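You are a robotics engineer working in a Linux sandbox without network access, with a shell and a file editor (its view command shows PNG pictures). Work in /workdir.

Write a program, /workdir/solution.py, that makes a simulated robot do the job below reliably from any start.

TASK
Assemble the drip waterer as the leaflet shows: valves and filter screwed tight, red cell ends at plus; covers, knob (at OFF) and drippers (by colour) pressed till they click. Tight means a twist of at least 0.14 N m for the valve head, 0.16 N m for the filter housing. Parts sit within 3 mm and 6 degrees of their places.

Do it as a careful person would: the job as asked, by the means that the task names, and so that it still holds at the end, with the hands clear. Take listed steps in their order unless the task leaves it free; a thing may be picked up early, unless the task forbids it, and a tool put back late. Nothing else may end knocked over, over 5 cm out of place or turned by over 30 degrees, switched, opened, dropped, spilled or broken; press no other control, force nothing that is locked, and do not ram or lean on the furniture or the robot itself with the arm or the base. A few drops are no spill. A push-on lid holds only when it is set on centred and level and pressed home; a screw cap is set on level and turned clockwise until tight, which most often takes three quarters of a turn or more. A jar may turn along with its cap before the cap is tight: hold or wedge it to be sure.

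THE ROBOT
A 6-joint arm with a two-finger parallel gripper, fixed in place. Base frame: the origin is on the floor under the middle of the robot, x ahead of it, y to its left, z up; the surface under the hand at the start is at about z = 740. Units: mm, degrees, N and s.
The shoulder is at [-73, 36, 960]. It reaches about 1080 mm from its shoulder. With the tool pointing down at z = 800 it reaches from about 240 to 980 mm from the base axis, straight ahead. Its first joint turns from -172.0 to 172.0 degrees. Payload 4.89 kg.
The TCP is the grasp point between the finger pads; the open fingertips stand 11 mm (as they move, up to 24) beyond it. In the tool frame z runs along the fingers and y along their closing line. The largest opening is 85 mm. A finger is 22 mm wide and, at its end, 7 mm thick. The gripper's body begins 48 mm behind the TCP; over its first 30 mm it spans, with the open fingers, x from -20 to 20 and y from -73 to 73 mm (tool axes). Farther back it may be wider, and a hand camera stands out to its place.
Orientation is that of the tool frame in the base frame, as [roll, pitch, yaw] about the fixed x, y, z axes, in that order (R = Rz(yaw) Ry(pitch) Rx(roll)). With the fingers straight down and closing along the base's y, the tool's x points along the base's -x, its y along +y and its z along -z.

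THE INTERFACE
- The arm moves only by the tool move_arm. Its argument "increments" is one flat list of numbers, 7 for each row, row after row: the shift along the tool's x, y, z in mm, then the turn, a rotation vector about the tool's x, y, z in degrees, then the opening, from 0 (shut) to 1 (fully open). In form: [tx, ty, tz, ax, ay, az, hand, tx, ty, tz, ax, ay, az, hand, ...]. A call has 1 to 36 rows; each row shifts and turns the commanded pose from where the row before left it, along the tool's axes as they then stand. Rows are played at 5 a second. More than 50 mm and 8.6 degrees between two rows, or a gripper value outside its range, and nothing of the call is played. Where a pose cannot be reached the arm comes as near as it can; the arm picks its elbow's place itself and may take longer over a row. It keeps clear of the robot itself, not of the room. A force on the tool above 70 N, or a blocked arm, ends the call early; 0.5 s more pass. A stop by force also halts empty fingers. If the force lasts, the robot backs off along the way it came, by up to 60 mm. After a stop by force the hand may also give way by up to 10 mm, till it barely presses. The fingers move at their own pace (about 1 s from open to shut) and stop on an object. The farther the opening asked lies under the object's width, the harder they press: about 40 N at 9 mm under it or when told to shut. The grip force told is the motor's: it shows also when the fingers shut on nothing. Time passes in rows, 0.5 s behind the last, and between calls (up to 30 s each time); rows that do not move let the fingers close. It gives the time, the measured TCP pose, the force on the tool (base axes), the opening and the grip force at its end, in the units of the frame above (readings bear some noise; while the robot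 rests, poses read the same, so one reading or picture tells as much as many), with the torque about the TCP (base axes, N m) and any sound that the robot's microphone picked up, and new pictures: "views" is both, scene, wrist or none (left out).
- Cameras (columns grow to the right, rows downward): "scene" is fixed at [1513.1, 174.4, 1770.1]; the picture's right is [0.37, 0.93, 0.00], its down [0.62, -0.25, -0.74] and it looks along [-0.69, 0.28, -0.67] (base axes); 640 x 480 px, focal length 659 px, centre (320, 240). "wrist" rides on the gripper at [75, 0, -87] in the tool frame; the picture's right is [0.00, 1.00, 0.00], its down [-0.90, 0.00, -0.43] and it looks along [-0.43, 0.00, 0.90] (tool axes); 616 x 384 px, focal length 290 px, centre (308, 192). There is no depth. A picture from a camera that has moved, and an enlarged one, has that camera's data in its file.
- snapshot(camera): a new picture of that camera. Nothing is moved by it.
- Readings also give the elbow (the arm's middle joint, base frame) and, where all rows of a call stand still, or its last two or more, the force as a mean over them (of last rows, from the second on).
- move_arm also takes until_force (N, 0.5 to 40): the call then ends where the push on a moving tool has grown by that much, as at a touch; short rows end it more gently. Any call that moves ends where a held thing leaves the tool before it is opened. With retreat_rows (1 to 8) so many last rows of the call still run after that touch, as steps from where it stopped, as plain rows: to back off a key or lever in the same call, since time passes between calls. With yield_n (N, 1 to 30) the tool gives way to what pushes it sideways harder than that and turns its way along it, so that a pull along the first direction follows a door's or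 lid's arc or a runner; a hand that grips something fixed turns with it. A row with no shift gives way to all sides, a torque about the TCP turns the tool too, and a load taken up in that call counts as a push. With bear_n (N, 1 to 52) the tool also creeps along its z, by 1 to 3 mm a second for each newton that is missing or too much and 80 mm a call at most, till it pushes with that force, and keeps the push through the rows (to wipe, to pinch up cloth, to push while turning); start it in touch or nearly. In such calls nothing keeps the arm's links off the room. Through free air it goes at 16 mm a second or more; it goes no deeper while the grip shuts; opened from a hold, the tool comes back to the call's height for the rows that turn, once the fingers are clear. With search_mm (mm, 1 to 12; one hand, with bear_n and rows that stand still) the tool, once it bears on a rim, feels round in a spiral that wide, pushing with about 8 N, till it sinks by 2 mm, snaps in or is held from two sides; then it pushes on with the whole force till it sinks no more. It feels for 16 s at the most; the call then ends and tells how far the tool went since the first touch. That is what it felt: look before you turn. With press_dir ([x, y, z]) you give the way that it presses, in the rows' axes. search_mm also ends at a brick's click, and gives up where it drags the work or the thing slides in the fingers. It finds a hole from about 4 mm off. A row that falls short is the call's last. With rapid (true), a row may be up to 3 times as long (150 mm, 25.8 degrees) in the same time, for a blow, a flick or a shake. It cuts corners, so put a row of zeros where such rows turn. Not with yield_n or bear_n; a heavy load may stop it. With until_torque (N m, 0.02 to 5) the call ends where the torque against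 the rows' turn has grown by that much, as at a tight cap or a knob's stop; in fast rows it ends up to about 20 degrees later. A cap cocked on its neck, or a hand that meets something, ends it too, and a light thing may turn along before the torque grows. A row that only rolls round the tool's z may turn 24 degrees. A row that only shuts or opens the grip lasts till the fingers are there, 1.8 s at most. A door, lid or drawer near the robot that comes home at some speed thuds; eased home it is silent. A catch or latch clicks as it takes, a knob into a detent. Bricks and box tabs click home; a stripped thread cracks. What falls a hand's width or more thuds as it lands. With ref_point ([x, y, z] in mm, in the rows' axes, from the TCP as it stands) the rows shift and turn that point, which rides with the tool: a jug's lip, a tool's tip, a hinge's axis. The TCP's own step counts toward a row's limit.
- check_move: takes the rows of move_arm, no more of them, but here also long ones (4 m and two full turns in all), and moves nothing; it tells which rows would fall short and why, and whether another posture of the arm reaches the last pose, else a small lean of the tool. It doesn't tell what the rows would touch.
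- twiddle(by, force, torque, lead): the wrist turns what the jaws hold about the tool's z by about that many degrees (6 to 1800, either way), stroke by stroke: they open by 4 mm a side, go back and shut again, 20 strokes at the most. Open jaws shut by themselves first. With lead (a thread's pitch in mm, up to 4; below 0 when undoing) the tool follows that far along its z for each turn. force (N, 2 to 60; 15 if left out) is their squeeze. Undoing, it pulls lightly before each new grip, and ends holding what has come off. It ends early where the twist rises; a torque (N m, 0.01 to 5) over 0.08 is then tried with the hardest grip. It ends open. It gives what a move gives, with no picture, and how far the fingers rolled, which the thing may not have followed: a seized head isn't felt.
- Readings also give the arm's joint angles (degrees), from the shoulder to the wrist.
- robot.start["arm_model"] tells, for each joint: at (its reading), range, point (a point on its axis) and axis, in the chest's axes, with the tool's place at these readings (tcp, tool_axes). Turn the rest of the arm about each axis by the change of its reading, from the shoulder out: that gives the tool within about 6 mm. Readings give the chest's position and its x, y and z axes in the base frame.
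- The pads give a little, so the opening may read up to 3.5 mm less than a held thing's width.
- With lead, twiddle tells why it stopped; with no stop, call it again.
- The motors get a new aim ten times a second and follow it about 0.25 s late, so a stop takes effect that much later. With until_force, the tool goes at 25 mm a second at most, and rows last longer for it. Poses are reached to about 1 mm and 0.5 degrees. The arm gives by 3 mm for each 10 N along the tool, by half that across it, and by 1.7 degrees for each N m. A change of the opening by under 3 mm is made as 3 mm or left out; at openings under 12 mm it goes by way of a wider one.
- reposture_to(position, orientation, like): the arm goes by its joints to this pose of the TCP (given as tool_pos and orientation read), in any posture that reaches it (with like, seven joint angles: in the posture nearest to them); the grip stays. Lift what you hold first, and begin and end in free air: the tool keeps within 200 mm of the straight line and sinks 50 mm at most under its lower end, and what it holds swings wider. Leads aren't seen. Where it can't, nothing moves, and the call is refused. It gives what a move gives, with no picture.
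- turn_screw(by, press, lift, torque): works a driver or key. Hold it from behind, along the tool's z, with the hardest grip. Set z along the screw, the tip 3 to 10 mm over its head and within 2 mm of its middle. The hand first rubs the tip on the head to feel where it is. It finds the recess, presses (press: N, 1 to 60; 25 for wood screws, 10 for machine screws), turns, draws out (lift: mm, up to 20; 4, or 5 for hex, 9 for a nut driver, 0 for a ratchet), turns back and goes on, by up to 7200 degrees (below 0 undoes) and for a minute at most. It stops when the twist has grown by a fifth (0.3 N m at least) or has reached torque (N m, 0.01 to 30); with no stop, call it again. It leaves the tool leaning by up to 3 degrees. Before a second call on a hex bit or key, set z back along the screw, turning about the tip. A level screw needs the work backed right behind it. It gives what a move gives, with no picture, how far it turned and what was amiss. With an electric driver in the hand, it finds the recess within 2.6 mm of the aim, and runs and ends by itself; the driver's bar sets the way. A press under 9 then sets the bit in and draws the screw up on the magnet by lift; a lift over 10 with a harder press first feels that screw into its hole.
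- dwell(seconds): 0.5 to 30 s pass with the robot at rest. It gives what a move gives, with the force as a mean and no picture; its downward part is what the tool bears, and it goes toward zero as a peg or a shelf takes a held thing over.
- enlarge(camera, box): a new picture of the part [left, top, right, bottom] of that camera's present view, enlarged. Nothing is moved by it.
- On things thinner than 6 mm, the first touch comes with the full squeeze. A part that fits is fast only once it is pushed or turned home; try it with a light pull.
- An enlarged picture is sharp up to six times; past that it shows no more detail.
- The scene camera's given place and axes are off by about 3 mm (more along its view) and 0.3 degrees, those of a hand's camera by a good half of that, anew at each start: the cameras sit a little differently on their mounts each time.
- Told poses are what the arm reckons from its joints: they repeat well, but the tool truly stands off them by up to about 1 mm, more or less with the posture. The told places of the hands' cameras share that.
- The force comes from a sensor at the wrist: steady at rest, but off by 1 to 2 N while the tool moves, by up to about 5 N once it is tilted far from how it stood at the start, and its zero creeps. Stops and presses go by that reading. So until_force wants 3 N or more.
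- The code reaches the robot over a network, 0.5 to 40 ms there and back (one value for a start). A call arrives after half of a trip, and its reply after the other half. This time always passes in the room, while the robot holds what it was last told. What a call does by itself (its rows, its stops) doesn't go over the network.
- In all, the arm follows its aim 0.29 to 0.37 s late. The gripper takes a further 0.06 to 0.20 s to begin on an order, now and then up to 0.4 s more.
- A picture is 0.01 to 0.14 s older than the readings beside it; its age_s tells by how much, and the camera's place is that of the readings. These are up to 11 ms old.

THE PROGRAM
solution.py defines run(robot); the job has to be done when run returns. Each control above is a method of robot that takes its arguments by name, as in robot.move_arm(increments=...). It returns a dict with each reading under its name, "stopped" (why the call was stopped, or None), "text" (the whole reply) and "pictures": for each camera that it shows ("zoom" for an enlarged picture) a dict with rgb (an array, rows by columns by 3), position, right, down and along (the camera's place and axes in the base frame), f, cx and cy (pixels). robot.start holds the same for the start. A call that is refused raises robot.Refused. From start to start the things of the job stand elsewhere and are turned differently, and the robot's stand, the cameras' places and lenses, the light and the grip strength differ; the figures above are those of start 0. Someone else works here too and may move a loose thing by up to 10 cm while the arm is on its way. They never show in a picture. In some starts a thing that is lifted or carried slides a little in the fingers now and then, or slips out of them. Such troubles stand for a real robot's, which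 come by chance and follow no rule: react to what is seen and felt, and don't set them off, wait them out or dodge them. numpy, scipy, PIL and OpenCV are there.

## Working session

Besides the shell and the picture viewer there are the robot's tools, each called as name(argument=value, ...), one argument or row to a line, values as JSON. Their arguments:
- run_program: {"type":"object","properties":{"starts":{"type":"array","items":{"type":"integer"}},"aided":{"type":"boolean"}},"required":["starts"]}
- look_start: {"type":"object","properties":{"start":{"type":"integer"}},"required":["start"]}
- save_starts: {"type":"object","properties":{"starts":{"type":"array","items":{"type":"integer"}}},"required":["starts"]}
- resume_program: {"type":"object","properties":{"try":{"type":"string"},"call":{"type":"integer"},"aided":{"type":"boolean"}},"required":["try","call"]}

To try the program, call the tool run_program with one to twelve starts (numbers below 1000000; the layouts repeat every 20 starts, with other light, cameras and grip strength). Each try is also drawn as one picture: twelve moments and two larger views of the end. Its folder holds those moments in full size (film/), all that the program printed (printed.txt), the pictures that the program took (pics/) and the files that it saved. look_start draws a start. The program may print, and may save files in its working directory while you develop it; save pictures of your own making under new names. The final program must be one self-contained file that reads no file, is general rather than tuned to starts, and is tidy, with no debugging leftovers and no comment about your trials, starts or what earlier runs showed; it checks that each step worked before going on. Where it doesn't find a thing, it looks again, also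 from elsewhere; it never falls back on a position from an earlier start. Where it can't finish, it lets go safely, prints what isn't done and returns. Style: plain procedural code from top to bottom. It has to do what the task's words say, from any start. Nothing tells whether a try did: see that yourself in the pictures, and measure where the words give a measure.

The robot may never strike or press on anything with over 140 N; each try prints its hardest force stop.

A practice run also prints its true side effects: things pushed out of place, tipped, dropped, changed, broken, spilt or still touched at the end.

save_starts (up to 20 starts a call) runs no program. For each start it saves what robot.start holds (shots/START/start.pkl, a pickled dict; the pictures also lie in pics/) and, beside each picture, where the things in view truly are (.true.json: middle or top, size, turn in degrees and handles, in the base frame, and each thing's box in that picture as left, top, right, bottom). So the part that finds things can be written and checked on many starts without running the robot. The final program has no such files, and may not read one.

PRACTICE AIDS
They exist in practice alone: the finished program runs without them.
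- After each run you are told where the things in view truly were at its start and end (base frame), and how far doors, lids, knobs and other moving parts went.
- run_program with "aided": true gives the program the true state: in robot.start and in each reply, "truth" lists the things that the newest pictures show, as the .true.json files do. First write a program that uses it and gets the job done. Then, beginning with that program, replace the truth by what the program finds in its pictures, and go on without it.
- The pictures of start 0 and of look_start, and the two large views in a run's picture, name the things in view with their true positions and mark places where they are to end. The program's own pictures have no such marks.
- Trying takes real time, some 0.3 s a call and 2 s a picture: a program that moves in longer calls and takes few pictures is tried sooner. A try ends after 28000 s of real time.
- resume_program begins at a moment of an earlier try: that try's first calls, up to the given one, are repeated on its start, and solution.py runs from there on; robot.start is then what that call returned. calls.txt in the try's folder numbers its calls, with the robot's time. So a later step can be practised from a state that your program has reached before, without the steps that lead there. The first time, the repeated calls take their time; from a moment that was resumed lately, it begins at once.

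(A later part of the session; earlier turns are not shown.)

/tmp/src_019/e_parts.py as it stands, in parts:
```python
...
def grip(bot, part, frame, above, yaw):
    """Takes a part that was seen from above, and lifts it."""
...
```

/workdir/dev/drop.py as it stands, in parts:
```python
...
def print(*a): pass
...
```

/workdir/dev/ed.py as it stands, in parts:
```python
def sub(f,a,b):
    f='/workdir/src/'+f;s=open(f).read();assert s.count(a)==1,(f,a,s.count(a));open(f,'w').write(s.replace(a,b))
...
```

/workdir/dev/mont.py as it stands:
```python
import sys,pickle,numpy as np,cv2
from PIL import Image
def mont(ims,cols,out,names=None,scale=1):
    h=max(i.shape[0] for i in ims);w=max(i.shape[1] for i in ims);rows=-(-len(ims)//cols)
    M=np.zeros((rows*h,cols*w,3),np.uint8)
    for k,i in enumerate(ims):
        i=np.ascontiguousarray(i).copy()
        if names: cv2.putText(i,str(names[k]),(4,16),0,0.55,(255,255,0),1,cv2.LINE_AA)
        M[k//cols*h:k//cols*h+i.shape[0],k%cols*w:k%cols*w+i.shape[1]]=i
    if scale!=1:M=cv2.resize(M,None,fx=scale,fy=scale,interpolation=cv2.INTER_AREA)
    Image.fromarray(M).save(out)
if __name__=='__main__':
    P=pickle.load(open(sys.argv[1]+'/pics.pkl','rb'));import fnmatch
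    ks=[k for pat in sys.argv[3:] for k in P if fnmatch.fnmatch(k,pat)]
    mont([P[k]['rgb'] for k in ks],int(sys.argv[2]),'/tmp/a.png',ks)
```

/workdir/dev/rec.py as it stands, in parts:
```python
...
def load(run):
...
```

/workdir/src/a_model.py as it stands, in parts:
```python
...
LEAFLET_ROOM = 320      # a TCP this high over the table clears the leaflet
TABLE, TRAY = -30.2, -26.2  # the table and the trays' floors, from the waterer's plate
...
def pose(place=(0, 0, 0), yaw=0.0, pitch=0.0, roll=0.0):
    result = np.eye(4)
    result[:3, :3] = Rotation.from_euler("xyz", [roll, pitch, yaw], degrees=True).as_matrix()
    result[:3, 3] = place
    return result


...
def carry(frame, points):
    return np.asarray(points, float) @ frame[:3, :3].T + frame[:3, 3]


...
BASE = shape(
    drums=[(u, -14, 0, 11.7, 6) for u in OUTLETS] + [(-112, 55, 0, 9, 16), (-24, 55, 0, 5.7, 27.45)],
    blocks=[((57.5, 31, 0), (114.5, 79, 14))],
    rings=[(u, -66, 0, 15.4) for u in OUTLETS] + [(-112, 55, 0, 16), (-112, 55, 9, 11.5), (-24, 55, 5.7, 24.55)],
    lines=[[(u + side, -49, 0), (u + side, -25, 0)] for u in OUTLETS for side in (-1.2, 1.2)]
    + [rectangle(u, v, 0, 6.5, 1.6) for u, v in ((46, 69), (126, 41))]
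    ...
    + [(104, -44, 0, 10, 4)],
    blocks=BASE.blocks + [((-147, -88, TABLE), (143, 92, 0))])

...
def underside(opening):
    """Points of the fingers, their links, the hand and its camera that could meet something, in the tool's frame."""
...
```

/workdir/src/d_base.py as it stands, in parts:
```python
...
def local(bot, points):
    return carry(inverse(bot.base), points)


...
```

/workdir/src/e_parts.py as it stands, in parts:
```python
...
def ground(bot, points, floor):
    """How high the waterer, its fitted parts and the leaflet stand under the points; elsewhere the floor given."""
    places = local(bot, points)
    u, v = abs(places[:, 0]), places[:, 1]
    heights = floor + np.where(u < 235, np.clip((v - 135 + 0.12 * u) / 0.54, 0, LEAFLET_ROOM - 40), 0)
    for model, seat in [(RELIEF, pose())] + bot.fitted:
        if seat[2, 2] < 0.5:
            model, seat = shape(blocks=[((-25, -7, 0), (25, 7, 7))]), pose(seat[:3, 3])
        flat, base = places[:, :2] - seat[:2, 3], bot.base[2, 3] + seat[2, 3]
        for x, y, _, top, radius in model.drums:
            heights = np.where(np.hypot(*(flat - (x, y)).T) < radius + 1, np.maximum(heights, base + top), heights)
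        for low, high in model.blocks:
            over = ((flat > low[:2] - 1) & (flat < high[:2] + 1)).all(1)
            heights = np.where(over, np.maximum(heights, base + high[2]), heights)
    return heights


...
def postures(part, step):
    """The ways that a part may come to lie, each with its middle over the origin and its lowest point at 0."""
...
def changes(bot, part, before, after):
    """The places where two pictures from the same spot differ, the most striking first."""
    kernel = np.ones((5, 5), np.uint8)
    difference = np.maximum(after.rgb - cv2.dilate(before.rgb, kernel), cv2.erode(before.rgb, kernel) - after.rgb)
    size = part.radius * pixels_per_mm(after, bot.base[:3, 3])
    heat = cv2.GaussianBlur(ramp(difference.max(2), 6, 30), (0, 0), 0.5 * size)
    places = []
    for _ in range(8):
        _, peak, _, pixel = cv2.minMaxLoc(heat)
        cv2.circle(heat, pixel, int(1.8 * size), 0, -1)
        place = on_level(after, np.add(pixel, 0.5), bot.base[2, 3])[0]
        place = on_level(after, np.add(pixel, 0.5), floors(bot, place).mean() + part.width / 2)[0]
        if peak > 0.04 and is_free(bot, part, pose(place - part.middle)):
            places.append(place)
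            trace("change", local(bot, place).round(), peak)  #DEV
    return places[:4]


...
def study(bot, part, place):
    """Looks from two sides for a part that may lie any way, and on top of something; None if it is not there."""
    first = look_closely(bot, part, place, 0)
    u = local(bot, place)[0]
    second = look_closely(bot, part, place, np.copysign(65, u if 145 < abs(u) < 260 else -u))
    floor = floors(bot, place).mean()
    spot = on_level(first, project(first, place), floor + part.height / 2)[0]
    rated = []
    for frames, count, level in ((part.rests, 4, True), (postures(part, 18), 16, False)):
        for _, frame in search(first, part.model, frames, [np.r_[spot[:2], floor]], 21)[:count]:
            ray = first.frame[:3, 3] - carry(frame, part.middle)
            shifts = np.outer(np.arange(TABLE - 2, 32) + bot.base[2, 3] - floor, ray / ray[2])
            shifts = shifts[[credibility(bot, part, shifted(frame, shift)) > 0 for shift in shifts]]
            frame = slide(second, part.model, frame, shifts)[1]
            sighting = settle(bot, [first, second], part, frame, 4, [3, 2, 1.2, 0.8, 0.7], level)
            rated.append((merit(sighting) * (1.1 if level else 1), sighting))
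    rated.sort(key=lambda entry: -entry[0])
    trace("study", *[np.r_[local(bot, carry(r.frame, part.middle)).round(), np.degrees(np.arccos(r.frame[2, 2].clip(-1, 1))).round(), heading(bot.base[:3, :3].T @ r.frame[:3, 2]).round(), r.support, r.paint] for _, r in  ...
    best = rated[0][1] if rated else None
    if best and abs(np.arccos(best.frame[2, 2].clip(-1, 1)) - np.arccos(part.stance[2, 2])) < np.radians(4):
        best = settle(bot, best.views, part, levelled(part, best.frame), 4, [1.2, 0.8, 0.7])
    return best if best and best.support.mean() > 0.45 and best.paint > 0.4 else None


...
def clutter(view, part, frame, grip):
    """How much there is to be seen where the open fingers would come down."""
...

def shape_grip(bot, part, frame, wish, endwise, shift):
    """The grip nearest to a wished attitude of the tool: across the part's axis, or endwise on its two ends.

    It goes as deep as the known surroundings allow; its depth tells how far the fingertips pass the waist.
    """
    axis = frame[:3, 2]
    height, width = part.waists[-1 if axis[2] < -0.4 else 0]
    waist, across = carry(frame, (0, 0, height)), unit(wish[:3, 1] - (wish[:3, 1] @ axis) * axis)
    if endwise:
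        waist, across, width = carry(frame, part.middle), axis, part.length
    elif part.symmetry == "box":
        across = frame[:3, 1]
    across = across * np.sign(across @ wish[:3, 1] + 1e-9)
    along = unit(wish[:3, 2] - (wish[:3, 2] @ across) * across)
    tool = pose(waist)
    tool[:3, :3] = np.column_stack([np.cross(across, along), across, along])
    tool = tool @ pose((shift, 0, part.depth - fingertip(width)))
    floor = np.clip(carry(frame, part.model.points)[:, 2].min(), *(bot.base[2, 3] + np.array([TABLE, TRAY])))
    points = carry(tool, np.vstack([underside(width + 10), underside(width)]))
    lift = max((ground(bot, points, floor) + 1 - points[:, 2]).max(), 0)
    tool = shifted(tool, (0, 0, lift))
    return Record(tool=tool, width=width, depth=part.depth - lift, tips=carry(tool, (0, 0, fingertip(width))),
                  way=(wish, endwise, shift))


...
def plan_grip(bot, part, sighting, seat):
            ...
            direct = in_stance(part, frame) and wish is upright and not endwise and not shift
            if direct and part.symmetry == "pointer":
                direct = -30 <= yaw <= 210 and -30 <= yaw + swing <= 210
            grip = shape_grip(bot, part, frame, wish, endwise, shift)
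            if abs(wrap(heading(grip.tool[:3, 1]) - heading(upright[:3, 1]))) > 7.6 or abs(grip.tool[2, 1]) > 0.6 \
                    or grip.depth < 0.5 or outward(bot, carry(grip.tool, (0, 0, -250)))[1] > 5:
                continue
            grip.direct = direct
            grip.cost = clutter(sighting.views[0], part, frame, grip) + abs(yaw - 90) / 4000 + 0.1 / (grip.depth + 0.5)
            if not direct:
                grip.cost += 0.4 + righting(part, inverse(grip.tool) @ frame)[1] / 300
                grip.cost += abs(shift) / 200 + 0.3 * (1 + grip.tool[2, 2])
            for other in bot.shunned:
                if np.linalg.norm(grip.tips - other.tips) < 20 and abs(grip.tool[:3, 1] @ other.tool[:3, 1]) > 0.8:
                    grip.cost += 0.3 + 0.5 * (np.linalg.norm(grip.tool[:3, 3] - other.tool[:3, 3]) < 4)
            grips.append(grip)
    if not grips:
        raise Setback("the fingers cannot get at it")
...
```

```bash
cd /workdir && cat dev/build.py dev/drop.py; cat /tmp/t9.py /tmp/t8.py; ls; ls dev
```

```text
import sys,glob,re,pickle,base64
src=''.join(open(f).read() for f in sorted(glob.glob('/workdir/src/*.py')))
if len(sys.argv)>1 and sys.argv[1]=='final':
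    src=''.join(l for l in src.splitlines(True) if '#DEV' not in l)
else:
    opts=eval(sys.argv[1]) if len(sys.argv)>1 else {}
    if 'resume' in opts:
        run,n=opts.pop('resume');s=dict(pickle.load(open(f'/workdir/runs/{run}/states.pkl','rb'))[n,'==']);s.pop('args')
        opts['state']=base64.b64encode(pickle.dumps(s)).decode()
    if 'script' in opts: opts['script']=open(opts['script']).read()
    src+=open('/workdir/dev/harness.py').read()+'OPTS=%r\n'%opts
open('/workdir/solution.py','w').write(src)
# forced drops: after the first direct pick of chosen steps let the part fall somewhere along its way
import zlib
_pick=pick;_install=install
def print(*a): pass
def install(bot,part,seat):
    DEV.setdefault('rng',np.random.default_rng(zlib.crc32(bot.lens.rgb.tobytes()) if hasattr(bot.lens,'rgb') else DEV.get('seed',0)))
    DEV['armed']=DEV['rng'].random()<DEV.get('p',1) and not (hasattr(bot.lens,'rgb') and np.median(bot.lens.rgb)>230)
    ok=_install(bot,part,seat);trace('RESULT',part.name,ok)
    DEV['fails']=DEV.get('fails',0)+(not ok)
    return DEV['fails']<DEV.get('lives',2)
def pick(bot,part,seat):
    _pick(bot,part,seat)
    if DEV['armed']:
        DEV['armed']=False;rng=DEV['rng'];mode=rng.random()
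        end=shifted(seat_pose(bot,seat),(0,0,part.clearance+10))
        if mode<0.1: rise(bot,rng.uniform(5,50));set_hand(bot,bot.width+6)
        elif mode<0.25: travel(bot,end,stride=25);set_hand(bot,bot.width+6)
        else:
            h=bot.base[2,3]+HEADROOM+hang(bot,bot.aim);a=at_height(bot.aim,h);b=at_height(end,h)
            go(bot,a,stride=25);n=max(int(np.linalg.norm(a[:3,3]-b[:3,3])/25),2);k=rng.integers(0,n-1)
            fr=[bot.aim]+[between(a,b,(i+1)/n) for i in range(min(n,k+4))]
            try:
                rows=rows_through(fr[:k+1],0)+rows_through(fr[k:],bot.width+14)
                note(bot,bot.robot.move_arm(increments=rows))
            except bot.robot.Refused: set_hand(bot,bot.width+6)
            bot.aim=fr[-1] if not bot.reply['stopped'] else bot.tool;bot.opening=bot.width
        bot.load=None;move(bot,rest=6)
        trace('DROP',part.name,local(bot,bot.tool[:3,3]).round())
        raise Setback('dropped on purpose')
exec(open('/tmp/t6.py').read().split("def cases")[0])
DEV['echo']=1
ims=[]
for run,name,n,x in eval(sys.argv[1]):
    log,S=load(run)[1],state(run);s=dict(nearest(S,n));s['width']=85
    bot=mkbot(s);part=P[name]
    while not(log[n-1][0]=='enlarge' and log[n-3][0]=='enlarge'): n-=1
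    print(n)
    vs=[VV(log,n-2,s),VV(log,n,s)];keep=list(vs)
    for v in vs: v.blockers+=[b for b in fitted_bodies(bot) if b[0] not in (HOUSING,PUMP_COVER)]
    look_closely=lambda *a: vs.pop(0)
    r=study(bot,part,carry(bot.base,x))
    ims+=[overlay(v,[(part.model,r.frame)] if r else []) for v in keep]
mont(ims,4,'/tmp/a.png',None,0.55)
exec(open('/tmp/t6.py').read().split("def one")[0])
C={}
def one(c):
    global look_closely
    run,name,n,x=c
    if run not in C: C.clear();C[run]=load(run)[1],state(run)
    log,S=C[run];s=dict(nearest(S,n));s['width']=85
    bot=mkbot(s);part=P[name]
    vs=[VV(log,n-2,s),VV(log,n,s)]
    for v in vs: v.blockers+=[b for b in fitted_bodies(bot) if b[0] not in (HOUSING,PUMP_COVER)]
    look_closely=lambda *a: vs.pop(0)
    r=study(bot,part,carry(bot.base,x[:3]))
    if r is None or not is_free(bot,part,r.frame): return
    f=lambda a:' '.join('%g'%round(b,1) for b in a);t=time.time()
    try: g=plan_grip(bot,part,r,[q for p,q in steps if p is part][0]);o='ok' if g.depth>2 else 'shallow %.1f'%g.depth
    except Setback: o='NONE'
    return o,f"{run[-2:]} {n} {name[-7:]}: {f(np.r_[local(bot,r.place).round(),np.degrees(np.arccos(r.frame[2,2].clip(-1,1))).round(),r.support])} {o} {time.time()-t:.0f}s"
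if __name__=='__main__':
    from multiprocessing import Pool
    with Pool(2) as p: res=[r for r in p.map(one,cases(),chunksize=8) if r]
    print(len(res));print('\n'.join(r[1] for r in res if r[0]!='ok'))
__pycache__
dev
pics
runs
shots
solution.py
src
start0
ba.py
build.py
drop.py
drops.sh
ed.py
exp1.py
geo.py
harness.py
lib0.py
meas.py
mont.py
p.sh
rec.py
replay.py
s12.pkl
s12pos.pkl
story.py
t_col.py
t_dim.py
t_hand.py
t_search.py
t_spot.py
t_zoom.py
tr.sh
vis.py
```

```bash
cd /workdir && cat /tmp/t6.py; cat dev/harness.py; cat dev/ed.py dev/p.sh dev/drops.sh dev/story.py dev/rec.py; nproc; ls runs | tail -30
```

```text
exec(open('/tmp/t4.py').read().split("if __name__")[0])
DEV['echo']=0
import re
NM={'filter screen':'screen','filter housing':'housing','valve head':'valve','pump roller':'roller','pump cover':'pump cover','cell':'r cell','cell cover':'cell cover','knob':'knob'}
def cases():
    out=[]
    for run in sorted(glob.glob('/workdir/runs/021_start5[3-7]')):
        run=run.split('/')[-1];name=None;seen=[]
        for l in open(f'/workdir/runs/{run}/trace.txt'):
            if ' == ' in l: name=' '.join(l.split()[2:-1]);seen=[]
            if ' study [' in l:
                x=np.array([float(t) for t in re.findall(r'-?\d+\.?\d*',l.split('study')[1].split(']')[0])])
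                if any(np.linalg.norm(x[:2]-y[:2])<14 for y in seen) or len(seen)>5: continue
                seen.append(x);out.append((run,name,int(l.split()[0]),x))
    return out
def one(c):
    global look_closely
    run,name,n,x=c
    if run not in C: C.clear();C[run]=load(run)[1],state(run)
    log,S=C[run];s=dict(nearest(S,n));s['width']=85
    bot=mkbot(s);part=P[name]
    vs=[VV(log,n-2,s),VV(log,n,s)];v0=vs[0]
    for v in vs: v.blockers+=[b for b in fitted_bodies(bot) if b[0] not in (HOUSING,PUMP_COVER)]
    look_closely=lambda *a: vs.pop(0)
    pl=carry(bot.base,x[:3]);t=time.time()
    DEV['log']=[];r=study(bot,part,pl)
    tr=None
    for m in list(range(n,n+12))+list(range(n,n-60,-1)):
        for t_ in log[min(m,len(log))-1][2].get('truth',[]):
            if NM.get(name,'dripper') in t_['name'] and np.linalg.norm(np.array(t_['centre'])[:2]-pl[:2])<22 and tr is None: tr=np.r_[local(bot,t_['centre']).round(),t_['tilt']].astype(int).tolist()
    f=lambda a:' '.join('%g'%round(b,2) for b in a)
    new='-' if r is None else f(np.r_[local(bot,carry(r.frame,part.middle)).round(),np.degrees(np.arccos(r.frame[2,2].clip(-1,1))).round(),r.support,r.paint])
    return f"{run[-2:]} {n} {name[-7:]}: {new} | {tr}"
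C={}
if __name__=='__main__':
    from multiprocessing import Pool
    cs=cases();print(len(cs))
    with Pool(2) as p: res=p.map(one,cs,chunksize=8)
    pickle.dump(res,open('/tmp/res.pkl','wb'))
    print(sum(r.endswith('- | None') for r in res),'rejected');print('\n'.join(r for r in res if not r.endswith('- | None')))


# ---- development harness
import pickle, base64
DEV = {}
def trace(*a):
    np.set_printoptions(precision=2, suppress=True, linewidth=200)
    f=lambda x: round(float(x),2) if isinstance(x,(float,np.floating)) else (np.array(x) if isinstance(x,list) else x)
    DEV.setdefault('log',[]).append(' '.join(str(x) for x in [DEV.get('n',0),*[f(x) for x in a]]).replace('\n',' / '))
    if DEV.get('echo'): print(DEV['log'][-1])
    b=DEV.get('bot')
    if b is not None and hasattr(b,'base') and not a[0].startswith(' '):
        DEV.setdefault('S',{})[DEV.get('n',0),a[0]]=dict(base=b.base,lens_error=b.lens_error,gains=b.gains,mount=b.mount,shoulder=b.shoulder,aim=b.aim,opening=b.opening,width=b.width,held=b.load.held if b.load else None,name=b.load.part.name if b.load else None,lens=(b.lens.focal,b.lens.centre,b.lens.size),k=len(b.fitted),args=a[1:])
def dev_mark(bot,name): trace('==',name,bot.reply.get('clock'))
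def dev_steps(bot,steps):
    DEV['bot']=bot;k=0
    if 'state' in DEV:
        s=DEV['s']=pickle.loads(base64.b64decode(DEV['state']));k=s['k']
        bot.fitted=[(p.model,seat) for p,seat in steps[:k]]
    return [steps[i] for i in DEV.get('only',range(k,len(steps)))]
_survey=survey
def survey(bot):
    if 's' not in DEV: return _survey(bot)
    s=DEV['s']
    for a in ('base','lens_error','gains','mount','shoulder','opening'): setattr(bot,a,s[a])
    bot.lens=Record(focal=s['lens'][0],centre=s['lens'][1],size=s['lens'][2]);bot.calibrated=True
class Rec:
    def __init__(s,r):
        s.r=r;s.start=r.start;s.Refused=r.Refused;s.log=[]
        if 'state' in DEV:
            s.start=dict(r.start);s.start['pictures']=dict(wrist=r.snapshot(camera='wrist')['pictures']['wrist']);s.start.setdefault('arm_model',dict(point=[[0,0,0]]))
    def __getattr__(s,n):
        def f(**k):
            r=getattr(s.r,n)(**k);q=dict(r)
            DEV['n']=DEV.get('n',0)+1
            q['pictures']={c:{a:b for a,b in p.items() if a!='rgb'} for c,p in r.get('pictures',{}).items()}
            s.log.append((n,k,q))
            if 'heard' in r and r['heard']!='snap' or r['stopped'] and 'as much as was asked' not in r['stopped'] and 'torque asked' not in r['stopped'] and 'it sank' not in r['stopped']:
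                trace('  >>',r.get('clock'),r.get('width'),r.get('heard'),(r['stopped'] or '')[:120])
            return r
        return f
_run=run
def run(robot):
    DEV.clear();DEV.update(OPTS);R=Rec(robot)
    try:
        if 'script' in DEV: exec(DEV['script'],globals())
        _run(R)
    finally:
        pickle.dump((R.start,R.log,OPTS),open('rec.pkl','wb'));open('trace.txt','w').write('\n'.join(DEV.get('log',[]))+'\n');pickle.dump(DEV.get('S',{}),open('states.pkl','wb'))
def sub(f,a,b):
    f='/workdir/src/'+f;s=open(f).read();assert s.count(a)==1,(f,a,s.count(a));open(f,'w').write(s.replace(a,b))
def cut(f,a,b,new):
    f='/workdir/src/'+f;s=open(f).read();i=s.index(a);j=s.index(b,i) if b else len(s);open(f,'w').write(s[:i]+new+s[j:])
#!/bin/bash
# p.sh RUN from to [exclude]
awk -v a=$2 -v b=$3 '$1>=a && $1<=b' /workdir/runs/$1/trace.txt | grep -v "${4:-base_here}" | sed 's/  */ /g; s/\. / /g; s/\[ /[/g; s/np.float64//g' | cut -c1-${W:-150}
#!/bin/bash
for d in /workdir/runs/$1; do echo -n "## $(basename $d): "; grep "DROP\|RESULT\|TROUBLE" $d/trace.txt | awk '/DROP/{d=$1" "$3 substr($4,1,3);t=0;next} /TROUBLE/{t++} /RESULT/{ if(d!="" || $NF=="False") printf "%s-%s:%s(%d) ", (d==""?"- "$3:d), $1, ($NF=="True"?"ok":"FAIL"), t-1; d=""}'; echo; done
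"""story.py RUN name from to : trace interleaved with the truth of that part"""
import sys;sys.path.insert(0,'/workdir/dev')
exec(open('/workdir/dev/vis.py').read())
import re
run,name,a,b=sys.argv[1],sys.argv[2],int(sys.argv[3]),int(sys.argv[4])
st,log,_=load(run);S=state(run);B=S[max((k for k in S if k[0]<=a),key=lambda k:k[0])]['base']
ev=[];last=None
seats=[(u,v) for u in OUTLETS for v in (-14,-66)]+list(PINS)+[(86,69),(86,41)]
known={}
for n in range(1,min(b,len(log))+1):
    r=log[n-1][2]
    for t in r.get('truth',[]):
        if name in t['name']:
            p=carry(inverse(B),t['centre']);key=(round(p[0]/3),round(p[1]/3),round(p[2]/3),round(t['tilt']/6))
            if key not in known:
                known[key]=1
                if n>=a and p[2]<45: ev.append((n,0,'%d   TRUE %s tilt %s yaw %d'%(n,p.round().astype(int).tolist(),t['tilt'],wrap(t['yaw']-heading(B[:3,0])))))
for l in open(f'/workdir/runs/{run}/trace.txt'):
    n=int(l.split()[0])
    if a<=n<=b and not re.search(sys.argv[5] if len(sys.argv)>5 else 'base_here|candid|in hand|seated|top press',l):
        l=re.sub(r'np\.\w+|\s+(?=[\]\s])','',l.strip()).replace('[ ','[').replace('. ',' ').replace('.]',']')
        if ' study ' in l: l=l.split(']')[0]+']'
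        ev.append((n,1,l[:100]))
print('##',run,name)
print(' | '.join(e[2] for e in sorted(ev,key=lambda e:e[:2])))
import pickle,glob,sys,numpy as np,json
from PIL import Image
sys.path.insert(0,'/workdir/dev')
from mont import mont
def load(run):
    run=glob.glob(f'/workdir/runs/{run}')[0]
    st,log,opts=pickle.load(open(run+'/rec.pkl','rb'))
    fs=sorted((f for f in glob.glob(run+'/pics/*.png') if not f.split('/')[-1].startswith('000_')),key=lambda f:(int(f.split('/')[-1].split('_')[0]),f))
    n=sum(len(r['pictures']) for _,_,r in log);fs=fs[len(fs)-n:]
    for _,k,r in log:
        for c,p in r['pictures'].items():
            p['file']=fs.pop(0);assert c in p['file'],(c,p['file'])
    return st,log,opts
def pic(log,n):
    p=list(log[n-1][2]['pictures'].values())[0]
    if 'rgb' not in p:p['rgb']=np.array(Image.open(p['file']).convert('RGB'))
    return p
class End(BaseException):pass
class Replay:
    Refused=KeyError
    def __init__(s,st,log,stop=None):s.start=st;s.log=log;s.i=0;s.stop=stop or len(log)
    def __getattr__(s,n):
        def f(**k):
            if s.i>=s.stop:raise End()
            m,_,r=s.log[s.i];s.i+=1
            if m!=n: print('diverged at',s.i,m,n);raise End()
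            if r['pictures']:pic(s.log,s.i)
            return r
        return f
if __name__=='__main__':
    ims=[];ns=[];cols=3;sc=1;gam=1
    for a in sys.argv[1:]:
        if a.startswith('c='):cols=int(a[2:])
        elif a.startswith('s='):sc=float(a[2:])
        elif a.startswith('g='):gam=float(a[2:])
        elif '_' in a: st,log,_=load(a);run=a
        else: ims.append((255*(pic(log,int(a))['rgb']/255.)**gam).astype(np.uint8));ns.append(run[4:]+' '+a)
    mont(ims,cols,'/tmp/a.png',ns,sc)
2
019_start35
019_start36
019_start37
019_start38
019_start39
020_start40
020_start41
020_start42
020_start43
020_start44
020_start45
020_start46
020_start47
020_start48
020_start49
020_start50
020_start51
021_start53
021_start54
021_start55
021_start56
021_start57
021_start58
024_start58
024_start59
024_start60
024_start61
024_start62
024_start63
024_start64
```

```bash
cd /workdir && cp -r src /tmp/src_024 && cat > /tmp/e1.py <<'E'
import sys;sys.path.insert(0,'/workdir/dev')
from ed import *
sub('e_parts.py','''    """How high the waterer, its fitted parts and the leaflet stand under the points; elsewhere the floor given."""
    places = local(bot, points)
    u, v = abs(places[:, 0]), places[:, 1]
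    heights = floor + np.where(u < 235, np.clip((v - 135 + 0.12 * u) / 0.54, 0, LEAFLET_ROOM - 40), 0)
''','''    """How high the waterer and its fitted parts stand under the points; elsewhere the floor given."""
    places, heights = local(bot, points), np.full(len(points), floor)
''')
sub('e_parts.py','''def shape_grip(''','''def crowding(bot, grip):
    """How far the hand would reach into the space behind the waterer where the leaflet leans."""
    u, v, z = local(bot, carry(grip.tool, underside(grip.width + 10))).T
    return max(np.minimum(240 - abs(u), v - 135 + 0.12 * abs(u) - 0.54 * (z - TABLE)).max(), 0)


def shape_grip(''')
sub('e_parts.py','''            grip.cost = clutter(sighting.views[0], part, frame, grip) + abs(yaw - 90) / 4000 + 0.1 / (grip.depth + 0.5)
''','''            grip.cost = clutter(sighting.views[0], part, frame, grip) + crowding(bot, grip) / 150
            grip.cost += abs(yaw - 90) / 4000 + 0.1 / (grip.depth + 0.5)
''')
sub('e_parts.py','''    kernel = np.ones((5, 5), np.uint8)
    difference = np.maximum(after.rgb - cv2.dilate(before.rgb, kernel), cv2.erode(before.rgb, kernel) - after.rgb)
''','''    kernel = np.ones((5, 5), np.uint8)
    earlier = before.rgb * np.median((after.rgb + 1) / (before.rgb + 1), axis=(0, 1))
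    difference = np.maximum(after.rgb - cv2.dilate(earlier, kernel), cv2.erode(earlier, kernel) - after.rgb)
''')
E
python3 /tmp/e1.py; cat /tmp/t4.py | head -40; dev/drops.sh '024*'; grep -n "DROP\|RESULT" runs/024*/trace.txt | grep -B1 False | cut -c1-120
```

```text
import sys;sys.path.insert(0,'/workdir/dev')
import time,pickle
exec(open('/workdir/dev/vis.py').read())
import subprocess;subprocess.run(['python3','/workdir/dev/build.py'])
exec(open('/workdir/solution.py').read());DEV['echo']=1
steps=leaflet();P={p.name:p for p,_ in steps}
def mkbot(s):
    return Record(base=s['base'],shoulder=s['shoulder'],fitted=[(p.model,seat) for p,seat in steps[:s['k']]],shunned=[],load=None,last_seen=None)
def nearest(S,n): return S[max((k for k in S if k[0]<=n),key=lambda k:k[0])]
if __name__=='__main__':
    st,log,_=load('019_start31');S=state('019_start31');s=dict(nearest(S,240));s['width']=85;bot=mkbot(s);part=P['pump roller']
    for n in (216,240,246):
        t=time.time();candidates(bot,VV(log,n,s),part,True);print(time.time()-t)
    vs=[VV(log,262,s),VV(log,264,dict(s,width=25))]
    look_closely=lambda *a: vs.pop(0)
    t=time.time();r=study(bot,part,carry(bot.base,(69,-49,7)));print(time.time()-t)
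    t=time.time();g=plan_grip(bot,part,r,steps[8][1]);print(time.time()-t)
    mont([overlay(v,[(part.model,r.frame)]) for v in r.views],2,'/tmp/a.png',None,1)
## 024_start58: - filter-220:FAIL(7) - valve-476:FAIL(15) 
## 024_start59: 63 filterhou-111:ok(0) 126 valvehea-205:ok(0) 220 valvehea-285:ok(0) 398 pumprol-433:ok(0) 451 pumpcov-511:ok(1) 527 cell[86-631:FAIL(7) - cell-767:FAIL(15) 
## 024_start60: 33 filterscr-84:ok(0) 125 valvehea-180:ok(0) 195 valvehea-227:ok(0) 288 pumprol-436:FAIL(7) 451 pumprol-484:ok(0) 499 pumprol-526:ok(0) 587 pumpcov-633:ok(0) 713 cellcov-1226:FAIL(7) 
## 024_start61: 32 filterscr-104:ok(0) 119 filterhou-146:ok(0) 184 valvehea-210:ok(0) 248 valvehea-273:ok(0) 288 pumprol-316:ok(0) 358 pumprol-385:ok(0) 427 cell[10-461:ok(0) 478 cell[-529:ok(0) 606 yellowdri-635:ok(0) 716 knob[10-1135:FAIL(7) 
## 024_start62: 31 filterscr-81:ok(0) 97 filterhou-171:ok(1) - valve-336:FAIL(9) - valve-432:FAIL(17) 
## 024_start63: 31 filterscr-71:ok(0) 114 valvehea-160:ok(0) 195 valvehea-241:ok(0) 256 valvehea-315:ok(0) - valve-557:FAIL(8) 597 pumprol-655:ok(0) 671 pumprol-735:FAIL(7) 
## 024_start64: 64 filterhou-109:ok(0) - valve-256:FAIL(9) - valve-352:FAIL(17) 
runs/024_start58/trace.txt:173:220 RESULT filter screen False
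--
runs/024_start58/trace.txt:216:296 RESULT valve head True
runs/024_start58/trace.txt:331:476 RESULT valve head False
--
runs/024_start59/trace.txt:282:527 DROP cell [86. 69. 52.]
runs/024_start59/trace.txt:367:631 RESULT cell False
runs/024_start59/trace.txt:446:767 RESULT cell False
--
runs/024_start60/trace.txt:160:288 DROP pump roller [259.  41.  40.]
runs/024_start60/trace.txt:250:436 RESULT pump roller False
--
runs/024_start60/trace.txt:409:713 DROP cell cover [86. 55. 89.]
runs/024_start60/trace.txt:708:1226 RESULT cell cover False
--
runs/024_start61/trace.txt:403:716 DROP knob [104. -44.  86.]
runs/024_start61/trace.txt:641:1135 RESULT knob False
--
runs/024_start62/trace.txt:128:216 RESULT valve head True
runs/024_start62/trace.txt:194:336 RESULT valve head False
runs/024_start62/trace.txt:244:432 RESULT valve head False
--
runs/024_start63/trace.txt:188:315 RESULT valve head True
runs/024_start63/trace.txt:323:557 RESULT valve head False
--
runs/024_start63/trace.txt:383:671 DROP pump roller [-10.  47.  90.]
runs/024_start63/trace.txt:492:735 RESULT pump roller False
--
runs/024_start64/trace.txt:99:168 RESULT valve head True
runs/024_start64/trace.txt:145:256 RESULT valve head False
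runs/024_start64/trace.txt:192:352 RESULT valve head False
```

```bash
cd /workdir && python3 dev/story.py 024_start60 'cell cover' 713 800 | cut -c1-1500; python3 dev/story.py 024_start61 'knob' 716 800 | cut -c1-1500;  python3 dev/story.py 024_start60 'roller' 288 436 | cut -c1-2500; python3 dev/story.py 024_start63 'roller' 671 735 | cut -c1-1500; python3 dev/story.py 024_start59 'r cell' 527 580 | cut -c1-1000
```

```text
## 024_start60 cell cover
713 DROP cell cover [86 55 89] | 713 TROUBLE dropped on purpose | 718 change [322 133 -1] 0.98 | 718 change [259 101 -1] 0.89 | 718 change [174 -164 -1] 0.75 | 718 change [-121 -116 -1] 0.75 | 718 change [-37 -118 -1] 0.73 | 718 change [262 -161 -1] 0.73 | 718 change [110 7 27] 0.71 | 718 change [247 90 -1] 0.82 | 718 change [319 118 -1] 0.63 | 718 change [266 172 -1] 0.07 | 718 change [299 39 -1] 0.05 | 718 change [179 55 -1] 0.04 | 722 study | 726 study [251 88 9 71 -87 0.36 0.35 0.9] | 730 study | 734 study | 738 study [272 91 5 72 3 0.52 0.35 0.84] | 742 study | 746 study | 750 study | 751   TRUE [256, 98, -13] tilt 180 yaw -176 | 756 recognise [258.81 99.18 -25.6] [0.7] 0.35 | 758 recognise [251.84 99.48 -26.17] [0.39] 0.3 | 768 recognise [259.54 99.57 -26.05] [0.48] 0.33 | 774 study [248 86 5 73 -87 0.35 0.39 0.72] | 778 study [216 102 8 74 6 0.25 0.17 0.62] | 782 study [246 85 2 70 -87 0.37 0.32 0.85] | 782 TROUBLE it is nowhere in sight | 787 change [322 131 -1] 0.96 | 787 change [260 102 -1] 0.91 | 787 change [348 170 -1] 0.36 | 787 change [286 170 -1] 0.29 | 787 change [317 74 -1] 0.22 | 787 change [374 95 -1] 0.15 | 787 change [115 6 27] 0.11 | 787 change [224 49 -1] 0.1 | 787 change [249 90 -1] 0.82 | 787 change [321 118 -1] 0.62 | 787 change [268 172 -1] 0.07 | 787 change [175 89 -1] 0.05 | 787 change [301 39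 -1] 0.05 | 791 study | 795 study [256 86 3 72 -87 0.38 0.43 0.9] | 799 study
## 024_start61 knob
716 DROP knob [104 -44 86] | 716 TROUBLE dropped on purpose | 721 change [163 -43 -13] 0.75 | 721 change [333 -66 -13] 0.56 | 721 change [368 -81 -13] 0.12 | 721 change [142 -38 15] 0.08 | 721 change [305 -87 -13] 0.06 | 721 change [343 -110 -13] 0.05 | 721 change [168 -84 -13] 0.04 | 721 change [159 -60 -13] 0.88 | 721 change [339 -93 -13] 0.44 | 721 change [319 -75 -13] 0.12 | 721 change [170 -87 -13] 0.11 | 721 change [145 -35 -13] 0.09 | 721 change [139 -88 15] 0.07 | 721 change [175 -35 -13] 0.07 | 721 change [363 -79 -13] 0.07 | 725 study [159 -53 -16 152 46 0.71 0.67 0.86] | 725 plan 19 False 7 19 (False, 5) 6.99 1.12 | 727 closer [157.12 -54.68 -8.73] [0.69 0.67 0.67] | 730 met 8.16 | 730 TROUBLE the fingers met something | 735 change [163 -43 -13] 0.75 | 735 change [331 -65 -13] 0.57 | 735 change [-78 -65 15] 0.15 | 735 change [366 -77 -13] 0.14 | 735 change [143 -43 15] 0.08 | 735 change [344 -110 -13] 0.06 | 735 change [171 -82 -13] 0.05 | 735 change [159 -60 -13] 0.88 | 735 change [339 -93 -13] 0.44 | 735 change [316 -78 -13] 0.13 | 735 change [170 -87 -13] 0.12 | 735 change [145 -35 -13] 0.09 | 735 change [175 -35 -13] 0.07 | 735 change [139 -88 15] 0.07 | 735 change [362 -77 -13] 0.07 | 739 study [159 -53 -17 152 43 0.68 0.7 0.8] | 739 plan 21 False 7 30 (False, 5) 1.07 1.44 | 741 closer [156.98 -54.62 -9.4] [0.68 0.6 0.75] | 744 grip 0.0 [0.16 1.28 3.83] 1180.1 | 745 TROUBLE the grip missed | 749   TRUE [158, -41, -23] tilt 180 yaw 164 | 750 change [166 -32 -13
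## 024_start60 roller
288 DROP pump roller [259 41 40] | 288 TROUBLE dropped on purpose | 293 change [-1 148 -21] 0.57 | 293 change [14 149 -21] 0.57 | 293 change [58 155 -21] 0.56 | 293 change [51 78 7] 0.55 | 293 change [206 163 -21] 0.52 | 293 change [125 4 7] 0.5 | 293 change [29 150 -21] 0.5 | 293 change [35 47 7] 0.49 | 297 study [-16 151 -21 87 99 0.58 0.58 0.73] | 301 study [-3 152 -18 92 -82 0.58 0.64 0.64] | 305 study [34 157 -17 92 -82 0.54 0.56 0.62] | 309 study [36 88 31 85 -90 0.42 0.43 0.45] | 309 TROUBLE the fingers cannot get at it | 314 change [-14 133 -21] 0.32 | 314 change [33 138 -21] 0.28 | 314 change [82 144 -21] 0.25 | 314 change [99 12 7] 0.23 | 314 change [135 84 7] 0.22 | 314 change [-11 158 -21] 0.21 | 314 change [40 82 7] 0.2 | 314 change [84 -3 7] 0.2 | 318 study [-40 134 -20 88 97 0.6 0.54 0.74] | 322 study [21 155 -15 93 -79 0.59 0.53 0.59] | 326 study [69 162 -21 94 -84 0.54 0.51 0.56] | 330 study [92 40 40 83 -84 0.25 0.33 0.59] | 330 TROUBLE the fingers cannot get at it | 335 change [-13 133 -21] 0.5 | 335 change [-90 -68 7] 0.48 | 335 change [97 13 7] 0.47 | 335 change [126 18 7] 0.47 | 335 change [13 27 7] 0.46 | 335 change [39 80 7] 0.46 | 335 change [130 -7 7] 0.46 | 335 change [27 48 7] 0.46 | 339 study [-35 134 -15 87 97 0.6 0.56 0.72] | 343 study [-93 -67 35 90 -20 0.25 0.14 0.72] | 347 study [90 38 7 88 -89 0.68 0.61 0.7] | 351 study [107 23 5 84 -91 0.4 0.25 0.76] | 351 TROUBLE the fingers cannot get at it | 356 change [-13 133 -21] 0.25 | 356 change [35 139 -21] 0.18 | 356 change [101 13 7] 0.16 | 356 change [-87 -62 7] 0.16 | 356 change [8 26 7] 0.16 | 356 change [61 -38 7] 0.15 | 356 change [130 -9 7] 0.15 | 356 change [-27 123 -21] 0.14 | 360 study [-6 152 -15 85 97 0.23 0.53 0.84] | 364 study [22 155 -11 92 -79 0.59 0.53 0.6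] | 368 study [80 24 4 86 -89 0.27 0.27 0.74] | 372 study [-98 -78 6 18 69 0.21 0.18 0.94] | 372 TROUBLE the fingers cannot get at it | 377 change [32 138 -21] 0.43 | 377 change [-15 132 -21] 0.42 | 377 change [-11 159 -21] 0.4 | 377 change [133 87 7] 0.38 | 377 change [4 159 -21] 0.37 | 377 change [32 159 -21] 0.37 | 377 change [9 90 7] 0.37 | 377 change [108 90 7] 0.36 | 381 study [17 155 -19 92 -82 0.57 0.59 0.6] | 385 study [-41 133 -18 88 97 0.6 0.51 0.78] | 389 study [-31 148 -6 87 101 0.64 0.62 0.76] | 393 study [103 85 6 86 89 0.29 0.26 0.94] | 393 TROUBLE the fingers cannot get at it | 398 change [-30 23 7] 0.18 | 398 change [5 151 -21] 0.17 | 398 change [-22 75 7] 0.17 | 398 change [55 157 -21] 0.17 
## 024_start63 roller
671 DROP pump roller [-10 47 90] | 671 TROUBLE dropped on purpose | 676 change [78 39 7] 0.68 | 676 change [318 44 -21] 0.42 | 676 change [95 45 7] 0.3 | 676 change [130 8 7] 0.29 | 676 change [31 79 7] 0.29 | 676 change [73 -24 7] 0.29 | 676 change [26 33 7] 0.28 | 676 change [31 58 7] 0.28 | 676 change [85 39 7] 0.89 | 676 change [108 56 7] 0.13 | 676 change [61 34 7] 0.11 | 676 change [303 16 -21] 0.1 | 676 change [105 34 7] 0.1 | 676 change [79 56 7] 0.07 | 680 study [84 43 11 0 0 0.89 1 1] | 680 TROUBLE the fingers cannot get at it | 685 change [79 39 7] 0.67 | 685 change [321 43 -21] 0.42 | 685 change [129 7 7] 0.28 | 685 change [28 80 7] 0.28 | 685 change [96 44 7] 0.26 | 685 change [43 80 7] 0.25 | 685 change [33 57 7] 0.25 | 685 change [69 -2 7] 0.25 | 685 change [85 39 7] 0.89 | 685 change [108 56 7] 0.13 | 685 change [61 34 7] 0.11 | 685 change [105 34 7] 0.1 | 685 change [303 16 -21] 0.09 | 685 change [79 56 7] 0.07 | 689 study [85 43 10 0 0 0.93 1 1] | 689 TROUBLE the fingers cannot get at it | 694 change [78 39 7] 0.69 | 694 change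 [320 43 -21] 0.36 | 694 change [95 45 7] 0.33 | 694 change [11 153 -21] 0.2 | 694 change [33 153 -21] 0.19 | 694 change [20 47 7] 0.19 | 694 change [332 27 -21] 0.19 | 694 change [27 76 7] 0.16 | 694 change [85 39 7] 0.89 | 694 change [108 56 7] 0.13 | 694 change [61 34 7] 0.11 | 694 change [105 34 7] 0.1 | 694 change [307 18 -21] 0.09 | 694 change [79 56 7] 0.07 | 698 study [84 43 11 0 0 0.94 0.98 1] | 698 TROUBLE the fingers cannot 
## 024_start59 r cell
527 DROP cell [86 69 52] | 527 TROUBLE dropped on purpose | 532 change [89 67 7] 0.49 | 532 change [253 -21 -21] 0.49 | 532 change [48 67 7] 0.08 | 532 change [254 -33 -21] 0.41 | 532 change [101 61 7] 0.16 | 536 study [87 68 14 90 0 0.92 0.87 0.63] | 536 TROUBLE the fingers cannot get at it | 541 change [50 126 -21] 0.82 | 541 change [90 125 -21] 0.8 | 541 change [-153 -146 -21] 0.79 | 541 change [6 127 -21] 0.79 | 541 change [-91 -141 -21] 0.78 | 541 change [131 125 -21] 0.76 | 541 change [93 5 7] 0.75 | 541 change [254 -33 -21] 0.41 | 541 change [101 61 7] 0.16 | 545 study | 549 study | 553 study | 557 study | 561 study [256 -63 -3 35 23 0.36 0.43 0.58] | 565 study [87 68 14 90 -0 0.91 0.95 0.92] | 565 TROUBLE the fingers cannot get at it | 570 change [88 71 7] 0.59 | 570 change [253 -20 -21] 0.38 | 570 change [-5 123 -21] 0.29 | 570 change [43 124 -21] 0.28 | 570 change [97 5 7] 0.27 | 570 change [84 123 -21] 0.27 | 570 change [38 72 7] 0.25 | 570 change [254 -33 -21] 0.4 | 570 cha
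```

```bash
cd /workdir && python3 dev/story.py 024_start60 'roller' 288 536 | tr '|' '\n' | grep "TRUE\|RESULT\|DROP"; python3 dev/rec.py c=2 s=1 024_start63 678 680 024_start60 292 293; sed -n 1,60p dev/vis.py
```

```text
288 DROP pump roller [259 41 40] 
 436 RESULT pump roller False 
 447   TRUE [209, 33, -7] tilt 0 yaw 7 
 449   TRUE [29, 43, 8] tilt 0 yaw 49 
 451 DROP pump roller [-39 47 89] 
 468   TRUE [29, 43, 20] tilt 0 yaw 49 
 469   TRUE [-38, 47, 35] tilt 0 yaw 124 
 472   TRUE [-38, 45, 28] tilt 0 yaw 123 
 473   TRUE [-40, 47, 28] tilt 0 yaw 123 
 477   TRUE [-39, 46, 11] tilt 0 yaw 123 
 484 RESULT pump roller True 
 494   TRUE [308, 46, -18] tilt 0 yaw 7 
 495   TRUE [308, 46, -6] tilt 0 yaw 7 
 497   TRUE [234, 46, -18] tilt 0 yaw 22 
 499 DROP pump roller [150 47 89] 
 513   TRUE [234, 46, -6] tilt 0 yaw 22 
 514   TRUE [-9, 46, 36] tilt 0 yaw 97 
 517   TRUE [-9, 46, 28] tilt 0 yaw 97 
 518   TRUE [-10, 46, 25] tilt 0 yaw 97 
 519   TRUE [-10, 46, 11] tilt 0 yaw 98 
 521   TRUE [-40, 47, 11] tilt 0 yaw 119 
 526 RESULT pump roller True 
import sys,pickle,glob,time
sys.path.insert(0,'/workdir/dev')
from mont import mont
for f in ('a_model','b_vision'): exec(open(f'/workdir/src/{f}.py').read())
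np.set_printoptions(precision=2,suppress=True,linewidth=160)
def V(c,w=85,fix=None):
    T=None
    if 'tp' in c: T=pose(c['tp']);T[:3,:3]=c['tR']
    v=make_view(c,T,w);v.raw=c['rgb']
    if fix is not None: v.frame=v.told@fix
    return v
def overlay(v,items,k=1,reach=None):
    im=cv2.resize(np.ascontiguousarray(v.raw),None,fx=k,fy=k,interpolation=cv2.INTER_CUBIC)
    for m,F in items:
        P,n=outline(v,m,F);W=carry(F,P);s=in_sight(v,W,[(m,F)])
        for q in project(v,W[s]): cv2.circle(im,tuple(np.round((q*k-.5)*16).astype(int)),14,(255,0,255),-1,cv2.LINE_AA,4)
        if reach:
            e=find_edges(v,m,F,reach)
            for q in e.pixels: cv2.circle(im,tuple(np.round((q*k-.5)*16).astype(int)),10,(0,255,0),-1,cv2.LINE_AA,4)
    return im
def calib(P):
    t=P['scene']['truth'][0]
    vs=[V(P[k]) for k in('c0','c1','c2')]
    B=pose(list(t['centre'][:2])+[770.2],t['yaw'])@pose((2,-2,0))
    def arr(x):
        for v in vs: v.frame=v.told@pose(x[4:7],*x[7:10])
        return [(v,BASE,B@pose(x[:3],x[3])) for v in vs]
    x,sup=fit(arr,np.zeros(10),[5,5,.01,2,3,3,4,.3,.3,.3],[6,4,2.5,1.5,1,.7])
    F=arr(x)[0][2];v=vs[0]
    g=np.median(sample(v.rgb,project(v,carry(F,[[(u,w,0) for u in range(-130,131,10) for w in (8,15)]])))[0],0)
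    return F,pose(x[4:7],*x[7:10]),(g.mean()/g).astype(np.float32)
from rec import load,pic
def state(run):
    return pickle.load(open(glob.glob(f'/workdir/runs/{run}')[0]+'/states.pkl','rb'))
def VV(log,n,s):
    p=pic(log,n);v=make_view(p);v.raw=p['rgb'];v.frame=v.told@s['lens_error'];v.gains=s['gains'];v.tool=v.told@inverse(s['mount']);v.blockers=[(gripper(s['width']),v.tool)]
    return vTraceback (most recent call last):
  File "/workdir/dev/rec.py", line 37, in <module>
    else: ims.append((255*(pic(log,int(a))['rgb']/255.)**gam).astype(np.uint8));ns.append(run[4:]+' '+a)
                           ~~~^^^^^^^^^^^^
  File "/workdir/dev/rec.py", line 15, in pic
    p=list(log[n-1][2]['pictures'].values())[0]
      ~~~~~~~~~~~~~~~~~~~~~~~~~~~~~~~~~~~~~~^^^
IndexError: list index out of range
```

View /tmp/a.png

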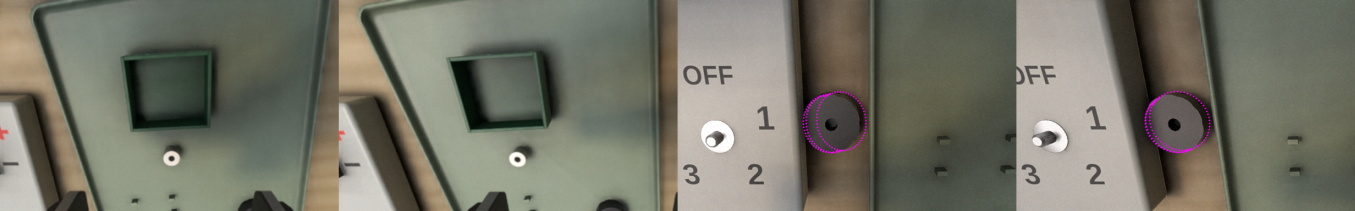

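```bash
cd /workdir && cat > /tmp/pn.py <<'E'
import sys;sys.path.insert(0,'/workdir/dev')
from rec import load
st,log,_=load(sys.argv[1])
print([(n,log[n-1][0][:4]) for n in range(int(sys.argv[2]),int(sys.argv[3])) if log[n-1][2]['pictures']])
E
python3 /tmp/pn.py 024_start63 670 690;python3 /tmp/pn.py 024_start60 270 300; python3 /tmp/pn.py 024_start59 525 540
```

```text
[(675, 'snap'), (676, 'snap'), (678, 'enla'), (680, 'enla'), (684, 'snap'), (685, 'snap'), (687, 'enla'), (689, 'enla')]
[(271, 'snap'), (272, 'enla'), (275, 'snap'), (276, 'snap'), (278, 'enla'), (280, 'enla'), (291, 'snap'), (292, 'snap'), (294, 'enla'), (296, 'enla'), (298, 'enla')]
[(531, 'snap'), (532, 'snap'), (534, 'enla'), (536, 'enla')]
```

```bash
cd /workdir && python3 dev/rec.py c=2 s=1 024_start63 678 680 024_start59 534 536
```

```text
(no output)
```

View /tmp/a.png

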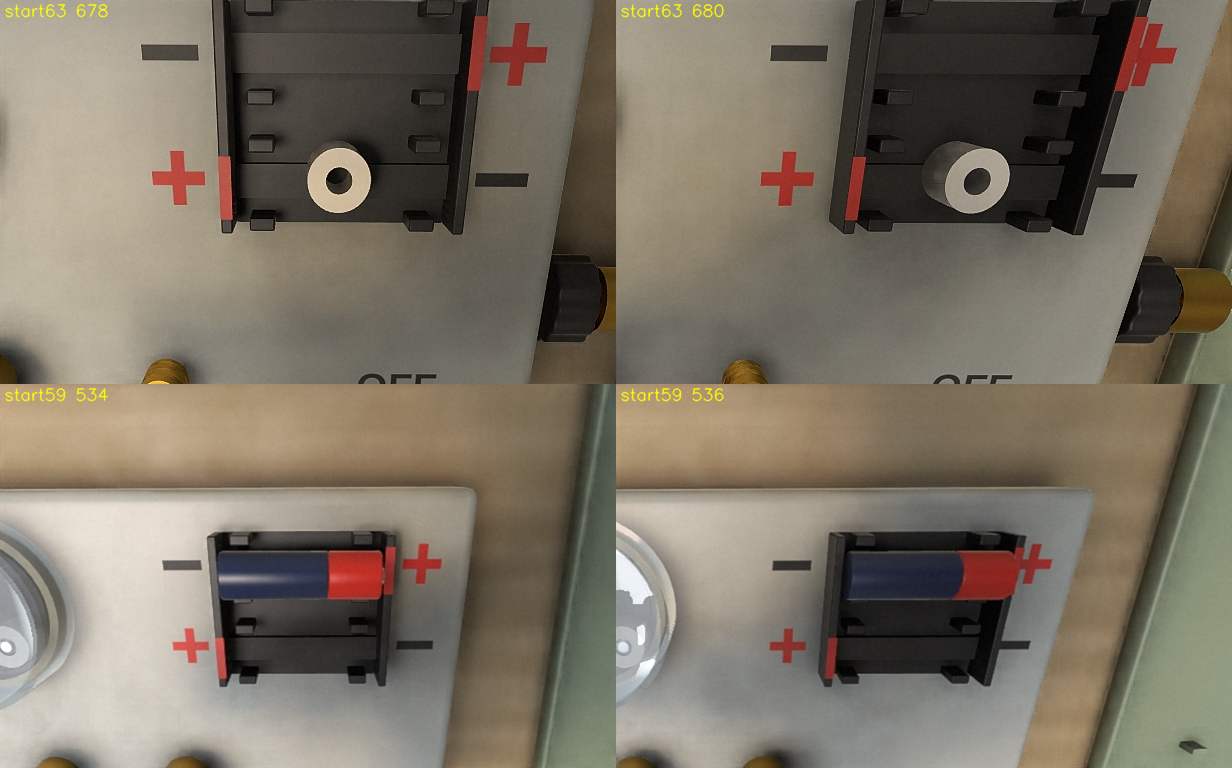

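```bash
cd /workdir && cat > /tmp/e2.py <<'E'
import sys;sys.path.insert(0,'/workdir/dev')
from ed import *
sub('a_model.py','''    blocks=BASE.blocks + [((-147, -88, TABLE), (143, 92, 0))])''','''    blocks=[((-147, -88, TABLE), (143, 92, 0)), ((57.5, 31, 0), (114.5, 79, 4)),
            ((57.5, 31, 0), (70, 79, 14)), ((102, 31, 0), (114.5, 79, 14))])''')
sub('e_parts.py','''    for frames, count, level in ((part.rests, 4, True), (postures(part, 18), 16, False)):
''','''    flipped = [pose((0, 0, part.height), roll=180) @ rest for rest in part.rests[::3]]
    for frames, count, level in ((part.rests, 4, True), (flipped, 3, True), (postures(part, 18), 16, False)):
''')
E
python3 /tmp/e2.py; python3 /tmp/t9.py "[('024_start60','cell cover',726,(256,98,-13)),('024_start61','knob',725,(159,-53,-20)),('024_start61','knob',739,(159,-53,-20)),('024_start60','cell cover',738,(256,98,-13))]"
```

```text
725
0 study [252.    84.    -3.    72.   -87.     0.38   0.37   0.93] [252.    89.    11.    71.   -87.     0.39   0.37   0.89] [247.    88.    10.    71.   -87.     0.35   0.34   0.85]
724
0 study [159.   -53.   -16.   152.    46.     0.73   0.67   0.86] [159.   -53.   -16.   151.    46.     0.7    0.64   0.86] [ 159.    -53.    -19.    150.   -105.      0.5     0.57    0.96]
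738
0 study [159.   -53.   -17.   152.    43.     0.68   0.69   0.79] [159.   -52.   -16.   153.    42.     0.69   0.61   0.78] [159.   -53.   -16.   163.   -89.     0.58   0.42   0.92]
737
0 study [270.   104.    13.    74.     4.     0.45   0.34   0.88] [271.   106.     7.    73.     4.     0.45   0.33   0.85] [273.    99.     3.    73.     4.     0.39   0.3    0.95]
```

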